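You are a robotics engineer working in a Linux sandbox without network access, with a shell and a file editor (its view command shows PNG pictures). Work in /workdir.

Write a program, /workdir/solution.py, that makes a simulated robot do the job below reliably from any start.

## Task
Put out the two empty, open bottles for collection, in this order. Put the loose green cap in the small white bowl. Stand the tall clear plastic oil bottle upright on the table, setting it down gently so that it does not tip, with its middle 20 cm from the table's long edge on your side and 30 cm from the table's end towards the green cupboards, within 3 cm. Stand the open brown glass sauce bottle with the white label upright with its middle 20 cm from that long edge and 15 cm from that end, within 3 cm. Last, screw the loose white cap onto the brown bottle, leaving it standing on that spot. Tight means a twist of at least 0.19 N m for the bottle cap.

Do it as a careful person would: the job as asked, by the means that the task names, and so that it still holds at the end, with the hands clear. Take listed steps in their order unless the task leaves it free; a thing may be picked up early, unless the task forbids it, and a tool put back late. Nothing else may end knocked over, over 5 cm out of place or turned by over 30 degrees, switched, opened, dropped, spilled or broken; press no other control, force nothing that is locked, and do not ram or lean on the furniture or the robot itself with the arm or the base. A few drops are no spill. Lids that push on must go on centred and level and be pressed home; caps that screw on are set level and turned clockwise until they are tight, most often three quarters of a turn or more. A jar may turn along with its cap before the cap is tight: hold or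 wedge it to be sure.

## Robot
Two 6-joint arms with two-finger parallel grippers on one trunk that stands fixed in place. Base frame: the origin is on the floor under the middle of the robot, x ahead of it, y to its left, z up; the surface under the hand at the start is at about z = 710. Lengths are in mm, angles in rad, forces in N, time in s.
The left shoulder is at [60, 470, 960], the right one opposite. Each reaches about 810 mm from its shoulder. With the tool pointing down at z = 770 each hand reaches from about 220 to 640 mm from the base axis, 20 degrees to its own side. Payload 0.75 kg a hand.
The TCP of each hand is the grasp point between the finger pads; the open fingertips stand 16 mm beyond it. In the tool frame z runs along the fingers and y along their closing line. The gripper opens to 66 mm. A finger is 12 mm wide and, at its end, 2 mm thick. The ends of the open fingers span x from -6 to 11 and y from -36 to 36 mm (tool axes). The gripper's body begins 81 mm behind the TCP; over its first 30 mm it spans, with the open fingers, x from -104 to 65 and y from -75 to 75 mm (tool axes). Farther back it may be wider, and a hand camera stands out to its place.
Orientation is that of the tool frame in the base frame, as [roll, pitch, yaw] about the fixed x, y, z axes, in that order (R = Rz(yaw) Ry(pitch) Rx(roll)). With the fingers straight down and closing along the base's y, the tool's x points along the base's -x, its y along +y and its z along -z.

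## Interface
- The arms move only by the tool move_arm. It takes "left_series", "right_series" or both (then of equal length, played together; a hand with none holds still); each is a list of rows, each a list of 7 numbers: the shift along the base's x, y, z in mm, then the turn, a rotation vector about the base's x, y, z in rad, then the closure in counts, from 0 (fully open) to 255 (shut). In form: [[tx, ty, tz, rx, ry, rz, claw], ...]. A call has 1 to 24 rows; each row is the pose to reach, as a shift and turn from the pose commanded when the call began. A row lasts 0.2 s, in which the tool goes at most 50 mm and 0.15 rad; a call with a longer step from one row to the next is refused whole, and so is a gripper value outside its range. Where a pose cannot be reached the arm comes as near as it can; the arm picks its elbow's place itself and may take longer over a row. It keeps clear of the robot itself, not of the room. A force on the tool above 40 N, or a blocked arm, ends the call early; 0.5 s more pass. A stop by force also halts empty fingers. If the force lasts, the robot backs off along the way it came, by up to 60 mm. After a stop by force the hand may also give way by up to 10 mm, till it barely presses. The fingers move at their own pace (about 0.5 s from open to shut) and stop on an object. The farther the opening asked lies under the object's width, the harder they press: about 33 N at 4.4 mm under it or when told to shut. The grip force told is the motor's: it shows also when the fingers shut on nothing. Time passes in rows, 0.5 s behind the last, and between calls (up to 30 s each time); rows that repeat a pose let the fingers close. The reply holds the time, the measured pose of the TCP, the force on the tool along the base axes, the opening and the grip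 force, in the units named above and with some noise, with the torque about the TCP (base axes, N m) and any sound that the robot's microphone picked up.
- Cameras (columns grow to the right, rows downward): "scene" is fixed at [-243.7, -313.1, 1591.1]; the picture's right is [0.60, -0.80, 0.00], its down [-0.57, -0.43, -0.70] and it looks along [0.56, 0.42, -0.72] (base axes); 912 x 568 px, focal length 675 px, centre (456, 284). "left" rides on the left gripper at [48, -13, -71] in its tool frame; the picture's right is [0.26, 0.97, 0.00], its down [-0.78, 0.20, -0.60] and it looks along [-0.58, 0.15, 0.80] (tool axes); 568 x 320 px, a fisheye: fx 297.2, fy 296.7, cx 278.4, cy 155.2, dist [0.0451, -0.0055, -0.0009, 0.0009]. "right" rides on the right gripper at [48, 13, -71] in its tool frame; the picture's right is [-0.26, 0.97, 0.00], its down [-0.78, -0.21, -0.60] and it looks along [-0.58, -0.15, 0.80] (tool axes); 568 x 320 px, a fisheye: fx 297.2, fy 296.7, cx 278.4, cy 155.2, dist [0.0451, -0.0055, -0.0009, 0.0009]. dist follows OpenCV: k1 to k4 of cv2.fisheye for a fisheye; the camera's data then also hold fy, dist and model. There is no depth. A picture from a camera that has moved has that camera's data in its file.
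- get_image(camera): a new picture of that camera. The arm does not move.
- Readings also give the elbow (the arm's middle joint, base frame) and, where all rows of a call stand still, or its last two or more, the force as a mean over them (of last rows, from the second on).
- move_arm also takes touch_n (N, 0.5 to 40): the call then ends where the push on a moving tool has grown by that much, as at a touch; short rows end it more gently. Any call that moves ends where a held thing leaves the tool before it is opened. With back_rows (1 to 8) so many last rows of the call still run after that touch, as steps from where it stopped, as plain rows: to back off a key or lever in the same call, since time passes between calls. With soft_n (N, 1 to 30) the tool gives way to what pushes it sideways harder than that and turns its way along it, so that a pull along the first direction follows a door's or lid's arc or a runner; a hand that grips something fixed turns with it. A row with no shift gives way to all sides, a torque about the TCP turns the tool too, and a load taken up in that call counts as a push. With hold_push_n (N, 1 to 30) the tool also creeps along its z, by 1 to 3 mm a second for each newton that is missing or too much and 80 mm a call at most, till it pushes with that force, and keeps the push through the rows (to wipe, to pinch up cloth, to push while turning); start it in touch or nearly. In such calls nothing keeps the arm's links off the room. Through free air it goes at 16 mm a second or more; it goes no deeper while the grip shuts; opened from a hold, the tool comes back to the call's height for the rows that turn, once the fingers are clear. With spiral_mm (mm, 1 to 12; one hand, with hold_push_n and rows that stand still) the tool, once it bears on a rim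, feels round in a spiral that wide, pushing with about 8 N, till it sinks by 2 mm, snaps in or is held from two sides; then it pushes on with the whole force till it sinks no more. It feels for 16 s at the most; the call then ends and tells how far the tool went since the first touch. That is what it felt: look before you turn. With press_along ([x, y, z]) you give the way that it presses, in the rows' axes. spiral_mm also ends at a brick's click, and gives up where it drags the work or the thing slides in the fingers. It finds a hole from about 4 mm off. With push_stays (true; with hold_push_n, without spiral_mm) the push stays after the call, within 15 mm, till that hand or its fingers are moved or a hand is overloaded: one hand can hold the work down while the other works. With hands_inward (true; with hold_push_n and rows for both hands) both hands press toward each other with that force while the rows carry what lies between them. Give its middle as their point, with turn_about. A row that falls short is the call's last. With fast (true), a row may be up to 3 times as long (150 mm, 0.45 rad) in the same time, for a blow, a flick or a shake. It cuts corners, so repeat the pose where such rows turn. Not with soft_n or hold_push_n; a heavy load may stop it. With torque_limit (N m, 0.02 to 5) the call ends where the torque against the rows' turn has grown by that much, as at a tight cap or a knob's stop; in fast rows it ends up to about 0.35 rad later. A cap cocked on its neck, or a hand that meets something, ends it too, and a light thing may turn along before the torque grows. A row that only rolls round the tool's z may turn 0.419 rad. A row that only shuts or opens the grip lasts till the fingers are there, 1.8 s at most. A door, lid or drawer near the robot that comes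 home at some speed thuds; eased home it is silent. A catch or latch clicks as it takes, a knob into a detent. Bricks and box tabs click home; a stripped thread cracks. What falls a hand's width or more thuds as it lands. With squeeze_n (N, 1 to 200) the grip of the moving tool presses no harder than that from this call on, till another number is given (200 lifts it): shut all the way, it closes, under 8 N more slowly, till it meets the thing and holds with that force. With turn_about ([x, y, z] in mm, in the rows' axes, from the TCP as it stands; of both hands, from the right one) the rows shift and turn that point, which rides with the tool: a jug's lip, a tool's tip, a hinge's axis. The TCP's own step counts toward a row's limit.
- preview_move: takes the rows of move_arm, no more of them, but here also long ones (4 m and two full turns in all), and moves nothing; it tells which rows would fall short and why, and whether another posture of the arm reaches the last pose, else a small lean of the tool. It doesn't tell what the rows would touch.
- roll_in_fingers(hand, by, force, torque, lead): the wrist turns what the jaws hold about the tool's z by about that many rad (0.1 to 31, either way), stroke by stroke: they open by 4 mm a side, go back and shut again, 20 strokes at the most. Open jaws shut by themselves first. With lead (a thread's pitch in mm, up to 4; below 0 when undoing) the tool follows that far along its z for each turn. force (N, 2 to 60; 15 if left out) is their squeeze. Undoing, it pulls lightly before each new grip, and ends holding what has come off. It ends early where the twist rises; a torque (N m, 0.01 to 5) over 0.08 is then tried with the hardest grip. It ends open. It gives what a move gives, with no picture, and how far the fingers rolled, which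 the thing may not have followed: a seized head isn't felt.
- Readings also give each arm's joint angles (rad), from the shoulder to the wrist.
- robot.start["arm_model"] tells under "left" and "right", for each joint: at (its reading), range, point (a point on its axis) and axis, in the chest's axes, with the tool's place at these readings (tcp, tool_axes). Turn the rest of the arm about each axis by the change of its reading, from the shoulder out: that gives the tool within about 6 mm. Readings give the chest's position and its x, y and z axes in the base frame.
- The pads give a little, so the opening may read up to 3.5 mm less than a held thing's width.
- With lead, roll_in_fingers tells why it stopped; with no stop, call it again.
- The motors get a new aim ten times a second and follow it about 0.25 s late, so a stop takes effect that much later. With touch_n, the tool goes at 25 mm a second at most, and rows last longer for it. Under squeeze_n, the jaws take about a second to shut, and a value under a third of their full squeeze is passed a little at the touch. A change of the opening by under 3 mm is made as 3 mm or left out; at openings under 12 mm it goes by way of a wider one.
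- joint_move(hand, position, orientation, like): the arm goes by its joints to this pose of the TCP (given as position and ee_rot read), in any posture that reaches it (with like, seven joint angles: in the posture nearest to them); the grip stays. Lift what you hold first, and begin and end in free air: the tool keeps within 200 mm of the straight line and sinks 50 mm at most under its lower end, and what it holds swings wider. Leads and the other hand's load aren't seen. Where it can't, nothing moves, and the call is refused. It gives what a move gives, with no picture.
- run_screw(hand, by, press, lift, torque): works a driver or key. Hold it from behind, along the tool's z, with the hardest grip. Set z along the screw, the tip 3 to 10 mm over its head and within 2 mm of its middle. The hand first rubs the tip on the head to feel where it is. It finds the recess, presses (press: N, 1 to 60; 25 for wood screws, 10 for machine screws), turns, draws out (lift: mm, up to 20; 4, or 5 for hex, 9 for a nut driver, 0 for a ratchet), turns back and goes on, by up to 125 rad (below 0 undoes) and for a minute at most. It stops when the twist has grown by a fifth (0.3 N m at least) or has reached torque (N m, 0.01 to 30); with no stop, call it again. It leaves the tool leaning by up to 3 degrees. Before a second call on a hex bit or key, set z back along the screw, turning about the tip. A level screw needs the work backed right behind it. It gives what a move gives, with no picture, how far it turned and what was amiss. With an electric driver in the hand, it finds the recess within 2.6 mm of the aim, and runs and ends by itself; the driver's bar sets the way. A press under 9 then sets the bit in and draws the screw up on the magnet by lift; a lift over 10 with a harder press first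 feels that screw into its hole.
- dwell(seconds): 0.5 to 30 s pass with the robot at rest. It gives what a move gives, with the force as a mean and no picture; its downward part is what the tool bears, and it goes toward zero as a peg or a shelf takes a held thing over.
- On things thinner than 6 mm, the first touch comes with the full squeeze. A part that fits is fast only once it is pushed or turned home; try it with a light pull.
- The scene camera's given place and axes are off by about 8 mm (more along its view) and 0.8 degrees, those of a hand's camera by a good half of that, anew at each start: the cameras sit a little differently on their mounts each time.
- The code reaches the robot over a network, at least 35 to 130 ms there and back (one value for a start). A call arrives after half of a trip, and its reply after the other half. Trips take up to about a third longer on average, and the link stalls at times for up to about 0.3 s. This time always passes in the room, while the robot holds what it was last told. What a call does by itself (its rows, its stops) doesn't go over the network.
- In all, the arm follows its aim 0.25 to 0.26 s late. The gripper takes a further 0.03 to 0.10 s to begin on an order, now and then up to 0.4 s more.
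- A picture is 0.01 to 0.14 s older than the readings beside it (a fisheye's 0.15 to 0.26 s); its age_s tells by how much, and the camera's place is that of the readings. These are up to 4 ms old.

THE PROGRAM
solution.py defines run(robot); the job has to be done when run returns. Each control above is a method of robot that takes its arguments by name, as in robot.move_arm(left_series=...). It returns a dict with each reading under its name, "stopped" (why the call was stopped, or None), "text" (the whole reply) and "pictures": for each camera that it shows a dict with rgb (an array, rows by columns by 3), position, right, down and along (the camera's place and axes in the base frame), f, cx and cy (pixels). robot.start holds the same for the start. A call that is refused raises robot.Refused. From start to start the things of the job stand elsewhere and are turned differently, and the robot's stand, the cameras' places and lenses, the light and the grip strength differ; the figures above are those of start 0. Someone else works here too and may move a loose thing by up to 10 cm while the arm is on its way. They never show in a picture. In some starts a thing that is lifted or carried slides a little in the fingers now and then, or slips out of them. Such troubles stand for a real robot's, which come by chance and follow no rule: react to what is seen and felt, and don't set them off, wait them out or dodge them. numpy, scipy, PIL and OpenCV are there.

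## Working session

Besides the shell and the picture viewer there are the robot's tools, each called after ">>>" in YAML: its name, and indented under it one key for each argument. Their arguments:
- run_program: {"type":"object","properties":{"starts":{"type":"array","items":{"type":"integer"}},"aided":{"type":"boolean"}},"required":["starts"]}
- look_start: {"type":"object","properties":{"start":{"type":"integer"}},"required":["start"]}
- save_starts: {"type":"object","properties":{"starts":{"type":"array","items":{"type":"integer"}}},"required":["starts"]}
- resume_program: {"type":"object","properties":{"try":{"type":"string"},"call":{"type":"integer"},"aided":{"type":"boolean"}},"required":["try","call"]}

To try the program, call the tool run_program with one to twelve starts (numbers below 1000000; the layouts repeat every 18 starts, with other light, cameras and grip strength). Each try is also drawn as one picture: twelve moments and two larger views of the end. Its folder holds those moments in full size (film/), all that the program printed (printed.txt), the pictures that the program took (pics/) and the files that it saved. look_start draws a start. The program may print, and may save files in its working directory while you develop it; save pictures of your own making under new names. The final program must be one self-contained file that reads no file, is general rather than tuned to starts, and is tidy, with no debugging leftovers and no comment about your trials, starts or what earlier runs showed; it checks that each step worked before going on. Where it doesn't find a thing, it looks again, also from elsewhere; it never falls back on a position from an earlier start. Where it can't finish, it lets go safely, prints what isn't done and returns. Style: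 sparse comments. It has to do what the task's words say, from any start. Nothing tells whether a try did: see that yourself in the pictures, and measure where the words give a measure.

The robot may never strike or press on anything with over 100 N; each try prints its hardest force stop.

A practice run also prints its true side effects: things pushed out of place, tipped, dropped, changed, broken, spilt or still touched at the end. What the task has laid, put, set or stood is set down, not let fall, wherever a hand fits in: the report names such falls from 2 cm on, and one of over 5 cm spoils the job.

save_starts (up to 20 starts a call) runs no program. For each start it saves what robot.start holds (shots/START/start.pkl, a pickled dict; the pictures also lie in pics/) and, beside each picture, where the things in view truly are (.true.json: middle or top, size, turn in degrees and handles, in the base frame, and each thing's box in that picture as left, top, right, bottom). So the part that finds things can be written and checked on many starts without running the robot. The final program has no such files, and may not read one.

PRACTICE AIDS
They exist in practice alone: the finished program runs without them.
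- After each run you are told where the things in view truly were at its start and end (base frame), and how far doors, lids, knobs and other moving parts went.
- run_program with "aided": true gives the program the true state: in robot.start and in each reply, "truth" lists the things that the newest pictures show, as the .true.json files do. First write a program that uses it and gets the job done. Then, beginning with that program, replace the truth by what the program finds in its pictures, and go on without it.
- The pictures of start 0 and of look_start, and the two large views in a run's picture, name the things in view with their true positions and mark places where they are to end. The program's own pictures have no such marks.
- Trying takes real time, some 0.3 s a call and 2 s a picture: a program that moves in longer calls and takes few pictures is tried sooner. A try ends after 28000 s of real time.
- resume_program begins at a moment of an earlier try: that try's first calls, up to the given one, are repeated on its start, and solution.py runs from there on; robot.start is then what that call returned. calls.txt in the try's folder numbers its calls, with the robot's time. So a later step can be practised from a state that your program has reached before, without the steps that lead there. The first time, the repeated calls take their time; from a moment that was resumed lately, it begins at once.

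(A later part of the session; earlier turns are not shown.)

View /tmp/m0.png

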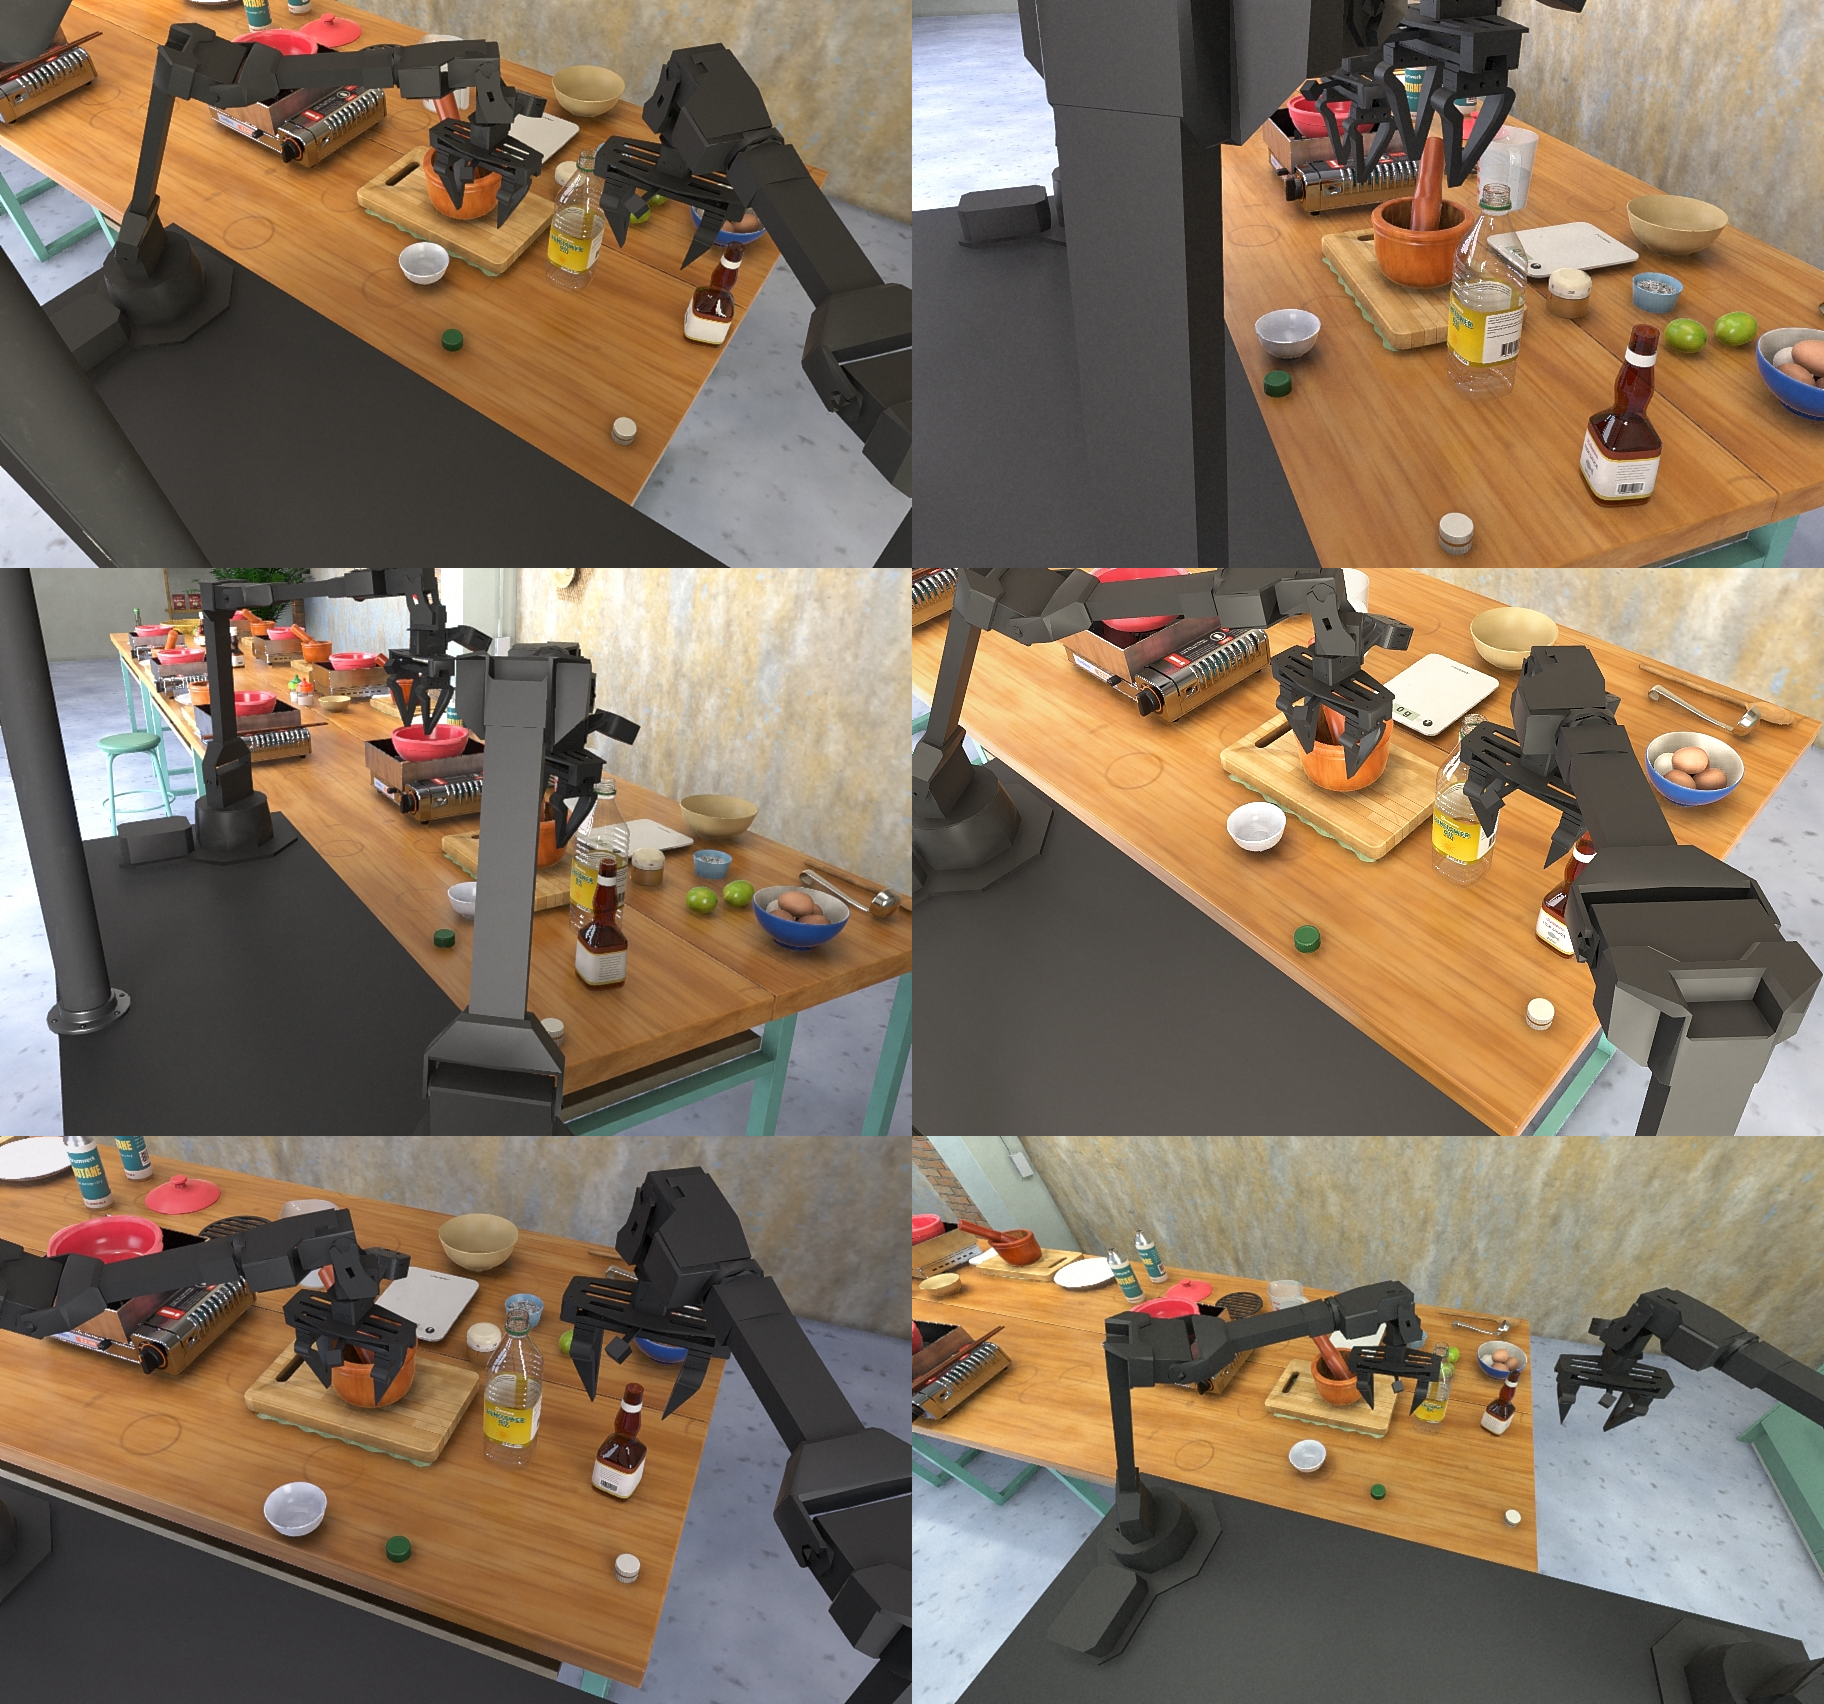

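View /tmp/m1.png

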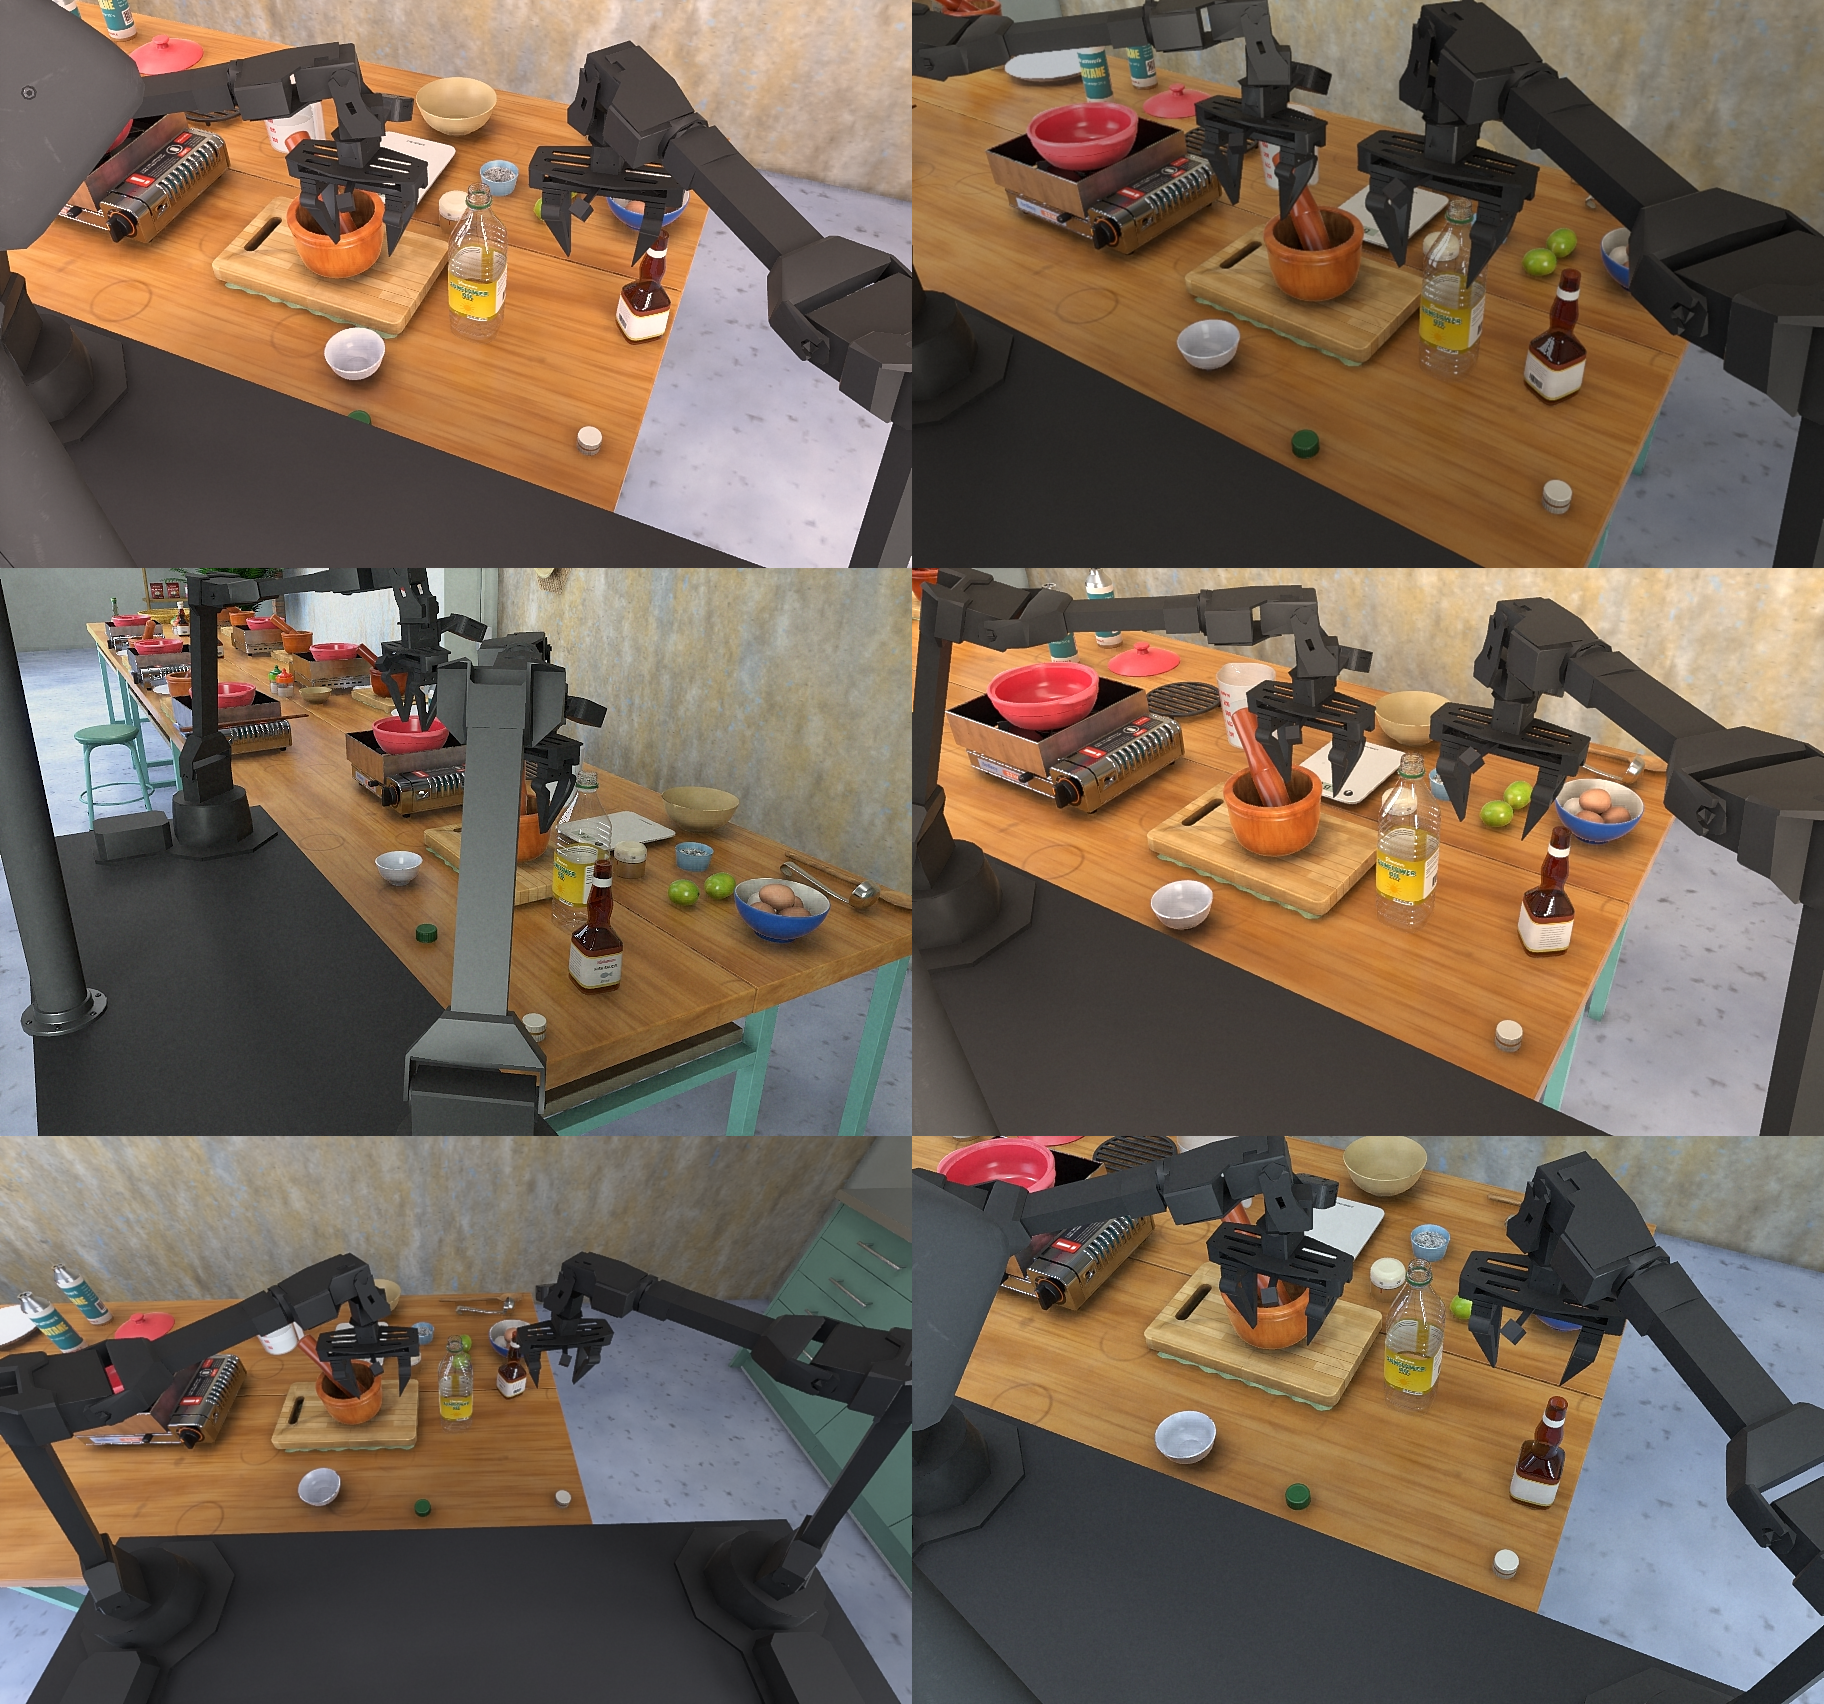

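View /tmp/m2.png

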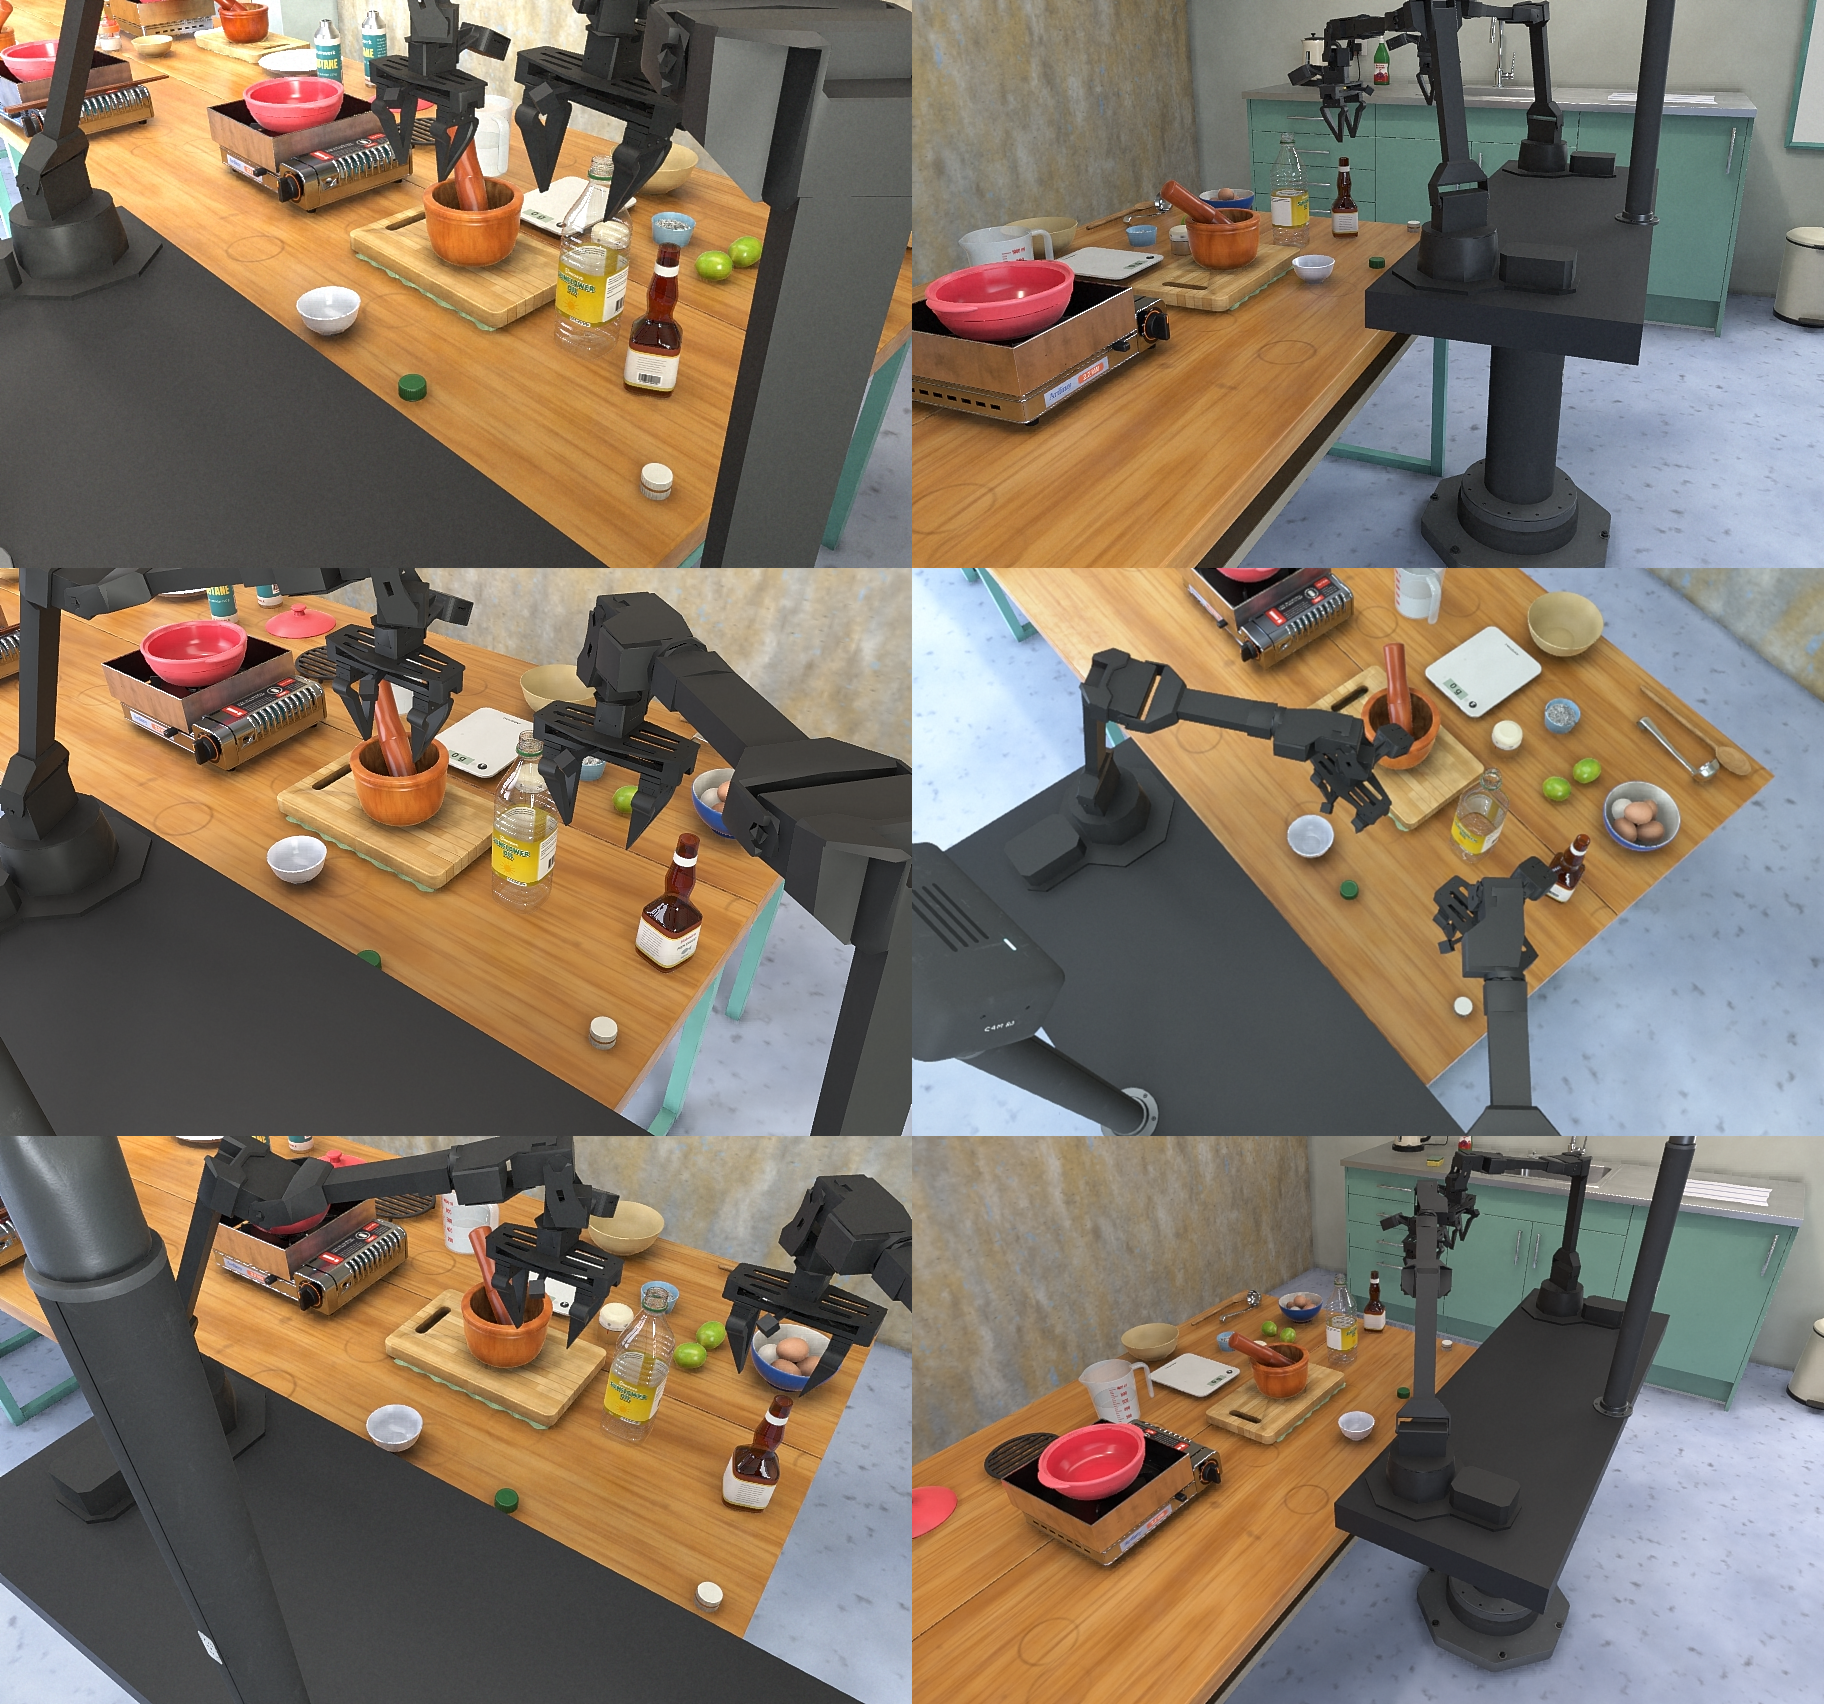

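```bash
cd /workdir; python3 - <<'E'
from PIL import Image
W=Image.new('RGB',(568*3,320*4))
k=0
for s in (1,4,7,9,13,17):
    for c in ('left','right'):
        W.paste(Image.open(f'/workdir/shots/{s}/pics/000_{c}.png'),((k//4)*568,(k%4)*320)); k+=1
W.save('/tmp/h.png')
im=Image.open('/workdir/shots/1/pics/000_scene.png')
W=Image.new('RGB',(1500,900))
W.paste(im.crop((520,170,630,410)).resize((412,900),Image.LANCZOS),(0,0))
W.paste(im.crop((655,315,765,515)).resize((495,900),Image.LANCZOS),(420,0))
W.paste(im.crop((515,505,575,565)).resize((420,420),Image.LANCZOS),(930,0))
W.paste(im.crop((330,300,430,400)).resize((470,470),Image.LANCZOS),(930,425))
W.save('/tmp/z.png')
E
```

```text
(no output)
```

View /tmp/h.png

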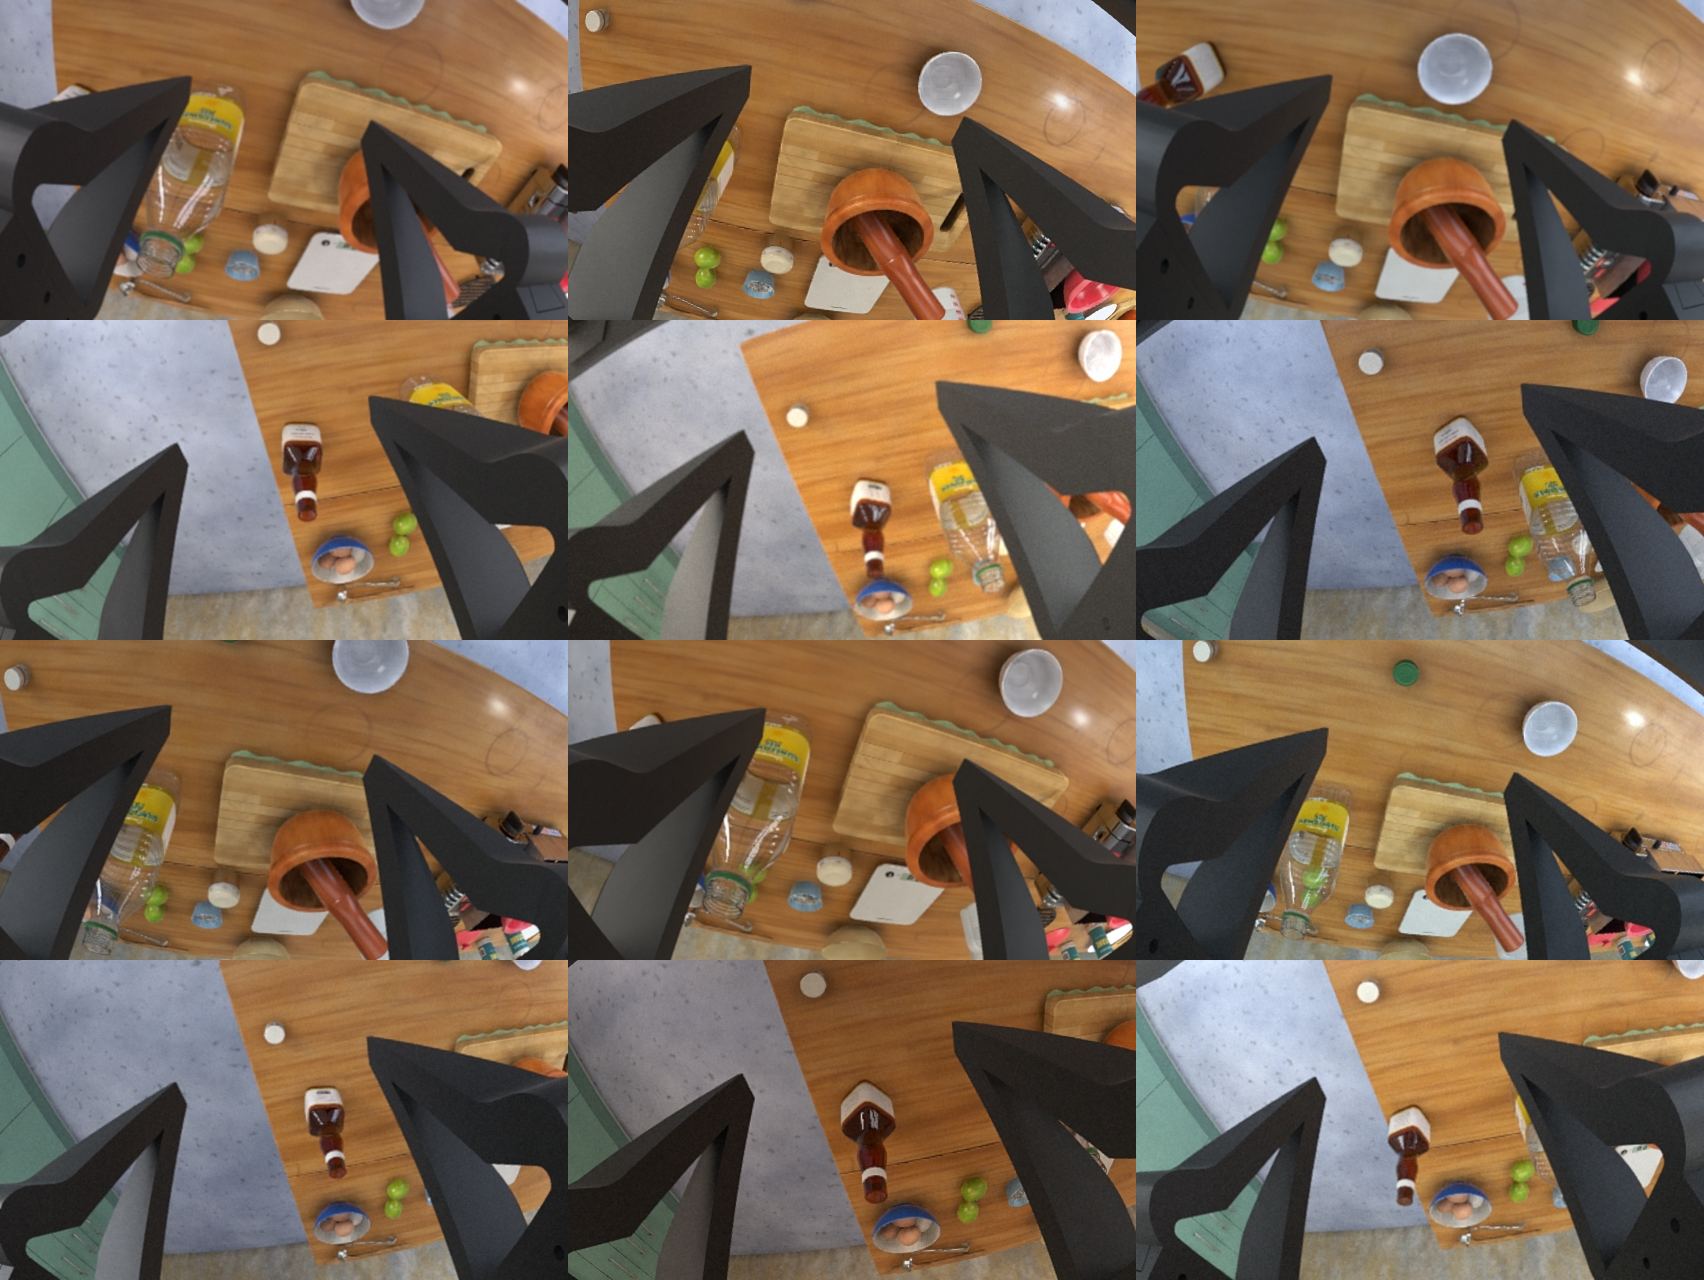

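View /tmp/z.png

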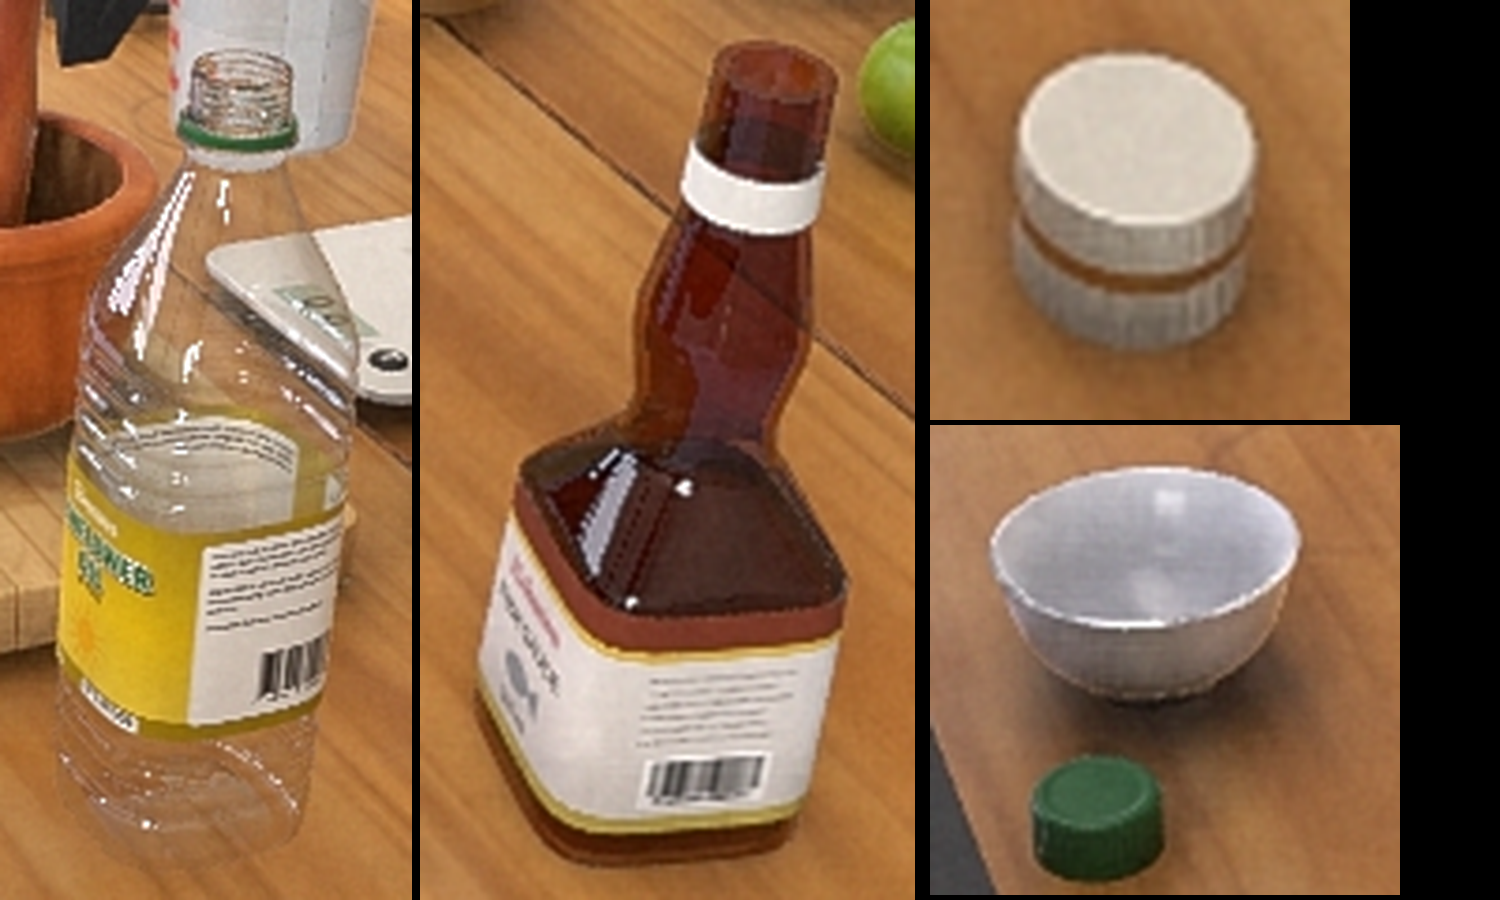

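```bash
cd /workdir; cat > solution.py <<'E'
import numpy as np, time, pickle, json
def show(tag,r):
    print('==',tag,[k for k in r], list(r.get('pictures',{})))
    print(r.get('text'))
def run(robot):
    print([a for a in dir(robot) if not a.startswith('__')])
    print(json.dumps(robot.start.get('truth'),default=str)[:3000])
    t=time.time()
    r=robot.move_arm(left_series=[[0,0,20,0,0,0,0],[0,0,40,0,0,0,0]])
    print('dt',time.time()-t); show('move',r)
    t=time.time()
    r=robot.get_image(camera='left')
    print('dt',time.time()-t); show('img',r)
    t=time.time()
    r=robot.dwell(seconds=0.5)
    print('dt',time.time()-t); show('dwell',r)
    p=np.array(r['left_position'])
    for q in ([238,120,722],[220,120,722],[200,120,722],[580,40,965]):
        t=time.time()
        r=robot.preview_move(left_series=[list(np.array(q)-p)+[0,0,0,0]])
        print('dt',time.time()-t); show('prev',r)
    t=time.time()
    r=robot.joint_move(hand='right',position=[330,-200,1050],orientation=[np.pi,0,np.pi])
    print('dt',time.time()-t); show('jm',r)
E
```

```text
(no output)
```

>>> run_program:
  starts: [0]
  aided: true

```text
start 0: the program ran to its end; ended at 3 s after 8 calls; force stops 0; side effects: none; picture: runs/003_start0/film.png
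truly, at the start (base frame, mm): lid middle [330.0, 120.0, 719.0], turned -90.0 degrees; small bowl middle [426.0, 255.0, 732.0], turned -165.0 degrees; sunflower oil bottle middle [580.0, 40.0, 846.0], turned -90.0 degrees; arm mounting strip top [340.0, 400.0, 710.0], turned -90.0 degrees; fish sauce bottle middle [599.0, -207.0, 810.0], turned 111.0 degrees; bottle cap middle [340.0, -190.0, 722.0], turned -90.0 degrees; wooden mortar middle [610.0, 300.0, 794.0], turned 150.0 degrees; wooden pestle middle [630.0, 329.0, 850.0], turned -69.0 degrees
truly, at the end (base frame, mm): lid middle [330.0, 120.0, 719.0], turned -90.0 degrees; small bowl middle [426.0, 255.0, 732.0], turned -165.0 degrees; sunflower oil bottle middle [580.0, 40.0, 846.0], turned -90.0 degrees; arm mounting strip top [340.0, 400.0, 710.0], turned -90.0 degrees; fish sauce bottle middle [599.0, -207.0, 810.0], turned 111.0 degrees; bottle cap middle [340.0, -190.0, 722.0], turned -90.0 degrees; wooden pestle middle [630.0, 329.0, 850.0], turned -69.0 degrees; wooden mortar middle [610.0, 300.0, 794.0], turned 150.0 degrees
49.0]
chest position: [-0.0, 0.3, 960.2]
chest axes: [[1.0, 0.0, 0.0], [0.0, 1.0, 0.0], [0.0, 0.0, 1.0]]
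dt 0.11333942413330078
== prev ['stopped', 'text', 'left hand would fall short', 'truth', 'pictures'] []
left hand would fall short: row 1 (row 1: the arm would meet the robot's body; short by 15.0 mm and 0.0 rad; no clear posture reaches the last pose from here; it does with the tool turned by [-0.192, 0.192, 0.0] rad about the base axes)
dt 0.11662936210632324
== prev ['stopped', 'text', 'left hand would fall short', 'truth', 'pictures'] []
left hand would fall short: row 1 (row 1: the arm would meet the robot's body; short by 39.0 mm and 0.0 rad; no clear posture reaches the last pose from here; it does with the tool turned by [0.0, 0.262, 0.0] rad about the base axes)
dt 0.1317141056060791
== prev ['stopped', 'text', 'left hand would fall short', 'truth', 'pictures'] []
left hand would fall short: row 1 (row 1: the arm would meet the robot's body; short by 43.0 mm and 0.0 rad; no clear posture reaches the last pose from here; it does with the tool turned by [0.0, 0.524, 0.0] rad about the base axes)
dt 0.14163923263549805
== prev ['stopped', 'text', 'left hand would fall short', 'truth', 'pictures'] []
left hand would fall short: row 1 (row 1: the arm is stretched; short by 173.0 mm and 0.0 rad; no clear posture reaches the last pose from here)
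dt 0.6658713817596436
== jm ['stopped', 'text', 'time', 'left_position', 'left_ee_rot', 'left_wrist_force', 'left_ft_torque', 'left_gripper_width', 'left_grasp_force', 'left_joint angles', 'left_elbow', 'right_position', 'right_ee_rot', 'right_wrist_force', 'right_ft_torque', 'right_gripper_width', 'right_grasp_force', 'right_joint angles', 'right_elbow', 'chest position', 'chest axes', 'truth', 'pictures'] []
time: 3.3
left_position: [344.1, 78.5, 1058.4]
left_ee_rot: [3.138, -0.004, 3.14]
left_wrist_force: [-11.8, 17.0, -10.3]
left_ft_torque: [-0.28, -0.14, -0.04]
left_gripper_width: 65.9
left_grasp_force: 0.0
left_joint angles: [0.942, 0.476, 0.0, 0.895, 0.002, 1.773, 0.941]
left_elbow: [172.0, 316.1, 1199.1]
right_position: [330.8, -197.7, 1037.5]
right_ee_rot: [-3.115, -0.026, -3.142]
right_wrist_force: [10.9, 12.7, 4.7]
right_ft_torque: [-0.23, 0.32, -0.05]
right_gripper_width: 65.9
right_grasp_force: 0.1
right_joint angles: [0.789, 0.11, 0.0, 1.51, 0.002, 1.56, 0.787]
right_elbow: [125.1, -405.2, 1252.1]
chest position: [-0.0, 0.3, 960.2]
chest axes: [[1.0, 0.0, 0.0], [0.0, 1.0, 0.0], [0.0, 0.0, 1.0]]
```

```bash
cd /workdir; ls -R runs/003_start0; head -c 5200 runs/003_start0/printed.txt; echo; grep -n '^dt\|^==' runs/003_start0/printed.txt | cut -c1-60; grep -n "^== \(move\|img\|dwell\)" runs/003_start0/printed.txt | rev | cut -c1-120 | rev; cat runs/003_start0/calls.txt
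```

```text
runs/003_start0:
calls.txt
film
film.png
pics
printed.txt
solution.py

runs/003_start0/film:
00_0s.png
01_0s.png
02_0s.png
03_0s.png
04_0s.png
05_0s.png
06_3s.png
07_3s.png
08_3s.png
09_3s.png
10_3s.png
11_3s.png

runs/003_start0/pics:
000_left.json
000_left.png
000_right.json
000_right.png
000_scene.json
000_scene.png
002_left.json
002_left.png
['Refused', '_answer', '_n', 'start']
[{"name": "lid", "centre": [330.0, 120.0, 719.0], "size": [37.0, 37.0, 18.0], "yaw": -90.0, "tilt": 0, "foot_top_z": [710.0, 728.0]}, {"name": "small bowl", "centre": [426.0, 255.0, 732.0], "size": [90.0, 90.0, 45.0], "yaw": -165.0, "tilt": 0, "foot_top_z": [710.0, 755.0]}, {"name": "sunflower oil bottle", "centre": [580.0, 40.0, 846.0], "size": [80.0, 80.0, 273.0], "yaw": -90.0, "tilt": 0, "foot_top_z": [710.0, 983.0]}, {"name": "arm mounting strip", "top": [340.0, 400.0, 710.0], "size": [1200.0, 260.0], "yaw": -90.0}, {"name": "fish sauce bottle", "centre": [599.0, -207.0, 810.0], "size": [69.0, 69.0, 200.0], "yaw": 111.0, "tilt": 0, "foot_top_z": [710.0, 910.0]}, {"name": "bottle cap", "centre": [340.0, -190.0, 722.0], "size": [32.0, 32.0, 24.0], "yaw": -90.0, "tilt": 0, "foot_top_z": [710.0, 734.0]}, {"name": "wooden mortar", "centre": [610.0, 300.0, 794.0], "size": [156.0, 152.0, 103.0], "yaw": 150.0, "tilt": 0, "foot_top_z": [743.0, 846.0]}, {"name": "wooden pestle", "centre": [630.0, 329.0, 850.0], "size": [46.0, 45.0, 224.0], "yaw": -69.0, "tilt": 49, "foot_top_z": [753.0, 948.0]}]
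dt 0.8806796073913574
== move ['stopped', 'text', 'time', 'left_position', 'left_ee_rot', 'left_wrist_force', 'left_ft_torque', 'left_gripper_width', 'left_grasp_force', 'left_joint angles', 'left_elbow', 'right_position', 'right_ee_rot', 'right_wrist_force', 'right_ft_torque', 'right_gripper_width', 'right_grasp_force', 'right_joint angles', 'right_elbow', "left joints allow a turn about the tool's z of", 'chest position', 'chest axes', 'truth', 'pictures'] []
time: 1.0
left_position: [344.4, 79.0, 1057.7]
left_ee_rot: [3.138, -0.004, 3.14]
left_wrist_force: [-13.2, 19.0, -11.1]
left_ft_torque: [-0.27, -0.16, -0.06]
left_gripper_width: 65.9
left_grasp_force: 0.0
left_joint angles: [0.942, 0.475, 0.0, 0.901, 0.002, 1.772, 0.941]
left_elbow: [172.0, 316.1, 1199.1]
right_position: [311.7, -167.2, 1103.6]
right_ee_rot: [-3.135, -0.009, -3.14]
right_wrist_force: [-0.3, 1.2, -0.2]
right_ft_torque: [0.0, -0.05, -0.02]
right_gripper_width: 65.9
right_grasp_force: 0.1
right_joint angles: [0.876, 0.141, 0.0, 1.246, 0.003, 1.765, 0.873]
right_elbow: [125.2, -392.0, 1249.0]
left joints allow a turn about the tool's z of: [3.84, -2.094]
chest position: [-0.0, 0.3, 960.2]
chest axes: [[1.0, 0.0, 0.0], [0.0, 1.0, 0.0], [0.0, 0.0, 1.0]]
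dt 0.9018237590789795
== img ['stopped', 'text', 'taken', 'truth', 'pictures'] ['left']
taken
dt 0.5721430778503418
== dwell ['stopped', 'text', 'time', 'left_position', 'left_ee_rot', 'left_wrist_force', 'left_mean force', 'left_ft_torque', 'left_gripper_width', 'left_grasp_force', 'left_joint angles', 'left_elbow', 'right_position', 'right_ee_rot', 'right_wrist_force', 'right_mean force', 'right_ft_torque', 'right_gripper_width', 'right_grasp_force', 'right_joint angles', 'right_elbow', 'chest position', 'chest axes', 'truth', 'pictures'] []
time: 2.1
left_position: [344.1, 78.7, 1058.2]
left_ee_rot: [3.138, -0.004, 3.14]
left_wrist_force: [-12.1, 18.3, -11.4]
left_mean force: [-13.29, 19.9, -11.64]
left_ft_torque: [-0.28, -0.15, -0.06]
left_gripper_width: 65.9
left_grasp_force: 0.1
left_joint angles: [0.942, 0.476, 0.0, 0.897, 0.002, 1.773, 0.941]
left_elbow: [172.0, 316.1, 1199.1]
right_position: [311.7, -167.2, 1103.6]
right_ee_rot: [-3.135, -0.009, -3.14]
right_wrist_force: [0.2, 0.6, 0.1]
right_mean force: [-0.44, 0.23, 0.02]
right_ft_torque: [-0.07, -0.04, -0.03]
right_gripper_width: 65.9
right_grasp_force: 0.1
right_joint angles: [0.876, 0.141, 0.0, 1.246, 0.003, 1.765, 0.873]
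right_elbow: [125.2, -392.0, 1249.0]
chest position: [-0.0, 0.3, 960.2]
chest axes: [[1.0, 0.0, 0.0], [0.0, 1.0, 0.0], [0.0, 0.0, 1.0]]
dt 0.11333942413330078
== prev ['stopped', 'text', 'left hand would fall short', 'truth', 'pictures'] []
left hand would fall short: row 1 (row 1: the arm would meet the robot's body; short by 15.0 mm and 0.0 rad; no clear posture reaches the last pose from here; it does with the tool turned by [-0.192, 0.192, 0.0] rad about the base axes)
dt 0.11662936210632324
== prev ['stopped', 'text', 'left hand would fall short', 'truth', 'pictures'] []
left hand would fall short: row 1 (row 1: the arm would meet the robot's body; short by 39.0 mm and 0.0 rad; no clear posture reaches the last pose from here; it does with the tool turned by [0.0, 0.262, 0.0] rad about the base axes)
dt 0.1317141056060791
== prev ['stopped', 'text', 'left hand would fall short', 'truth', 'pictures'] []
left hand would fall short: row 1 (row 1: the arm would meet the robot's body; short by 43.0 mm and 0.0 rad; no clear posture reaches the last pose from here; it does with the tool turned by [0.0, 0.524, 0.0] rad about the base axes)
dt 0.14163923263549805
== prev ['stopped', 'text', 'left hand would fall short', 'truth', 'pictures'] []
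left hand would fall short: row 1 (row 1: the arm is stretched; short by 173.0 mm and 0.0 rad; no clear posture reaches the last pose from here)
dt 0.6658713817596436
== jm ['stopped', 'text', 'time', 'left_position', 'left_ee_rot', 'left_wrist_force', 'left_ft_torque', 'left_gripper_width', 'left_grasp_force', 'left_joint angles', 'left_elbow', 
3:dt 0.8806796073913574
4:== move ['stopped', 'text', 'time', 'left_position', 'left
25:dt 0.9018237590789795
26:== img ['stopped', 'text', 'taken', 'truth', 'pictures'] 
28:dt 0.5721430778503418
29:== dwell ['stopped', 'text', 'time', 'left_position', 'le
51:dt 0.11333942413330078
52:== prev ['stopped', 'text', 'left hand would fall short',
54:dt 0.11662936210632324
55:== prev ['stopped', 'text', 'left hand would fall short',
57:dt 0.1317141056060791
58:== prev ['stopped', 'text', 'left hand would fall short',
60:dt 0.14163923263549805
61:== prev ['stopped', 'text', 'left hand would fall short',
63:dt 0.6658713817596436
64:== jm ['stopped', 'text', 'time', 'left_position', 'left_
1 1.0 s move_arm
2 1.0 s get_image
3 2.1 s dwell
4 2.1 s preview_move
5 2.2 s preview_move
6 2.2 s preview_move
7 2.3 s preview_move
8 3.3 s joint_movebash: rev: command not found
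bash: rev: command not found
```

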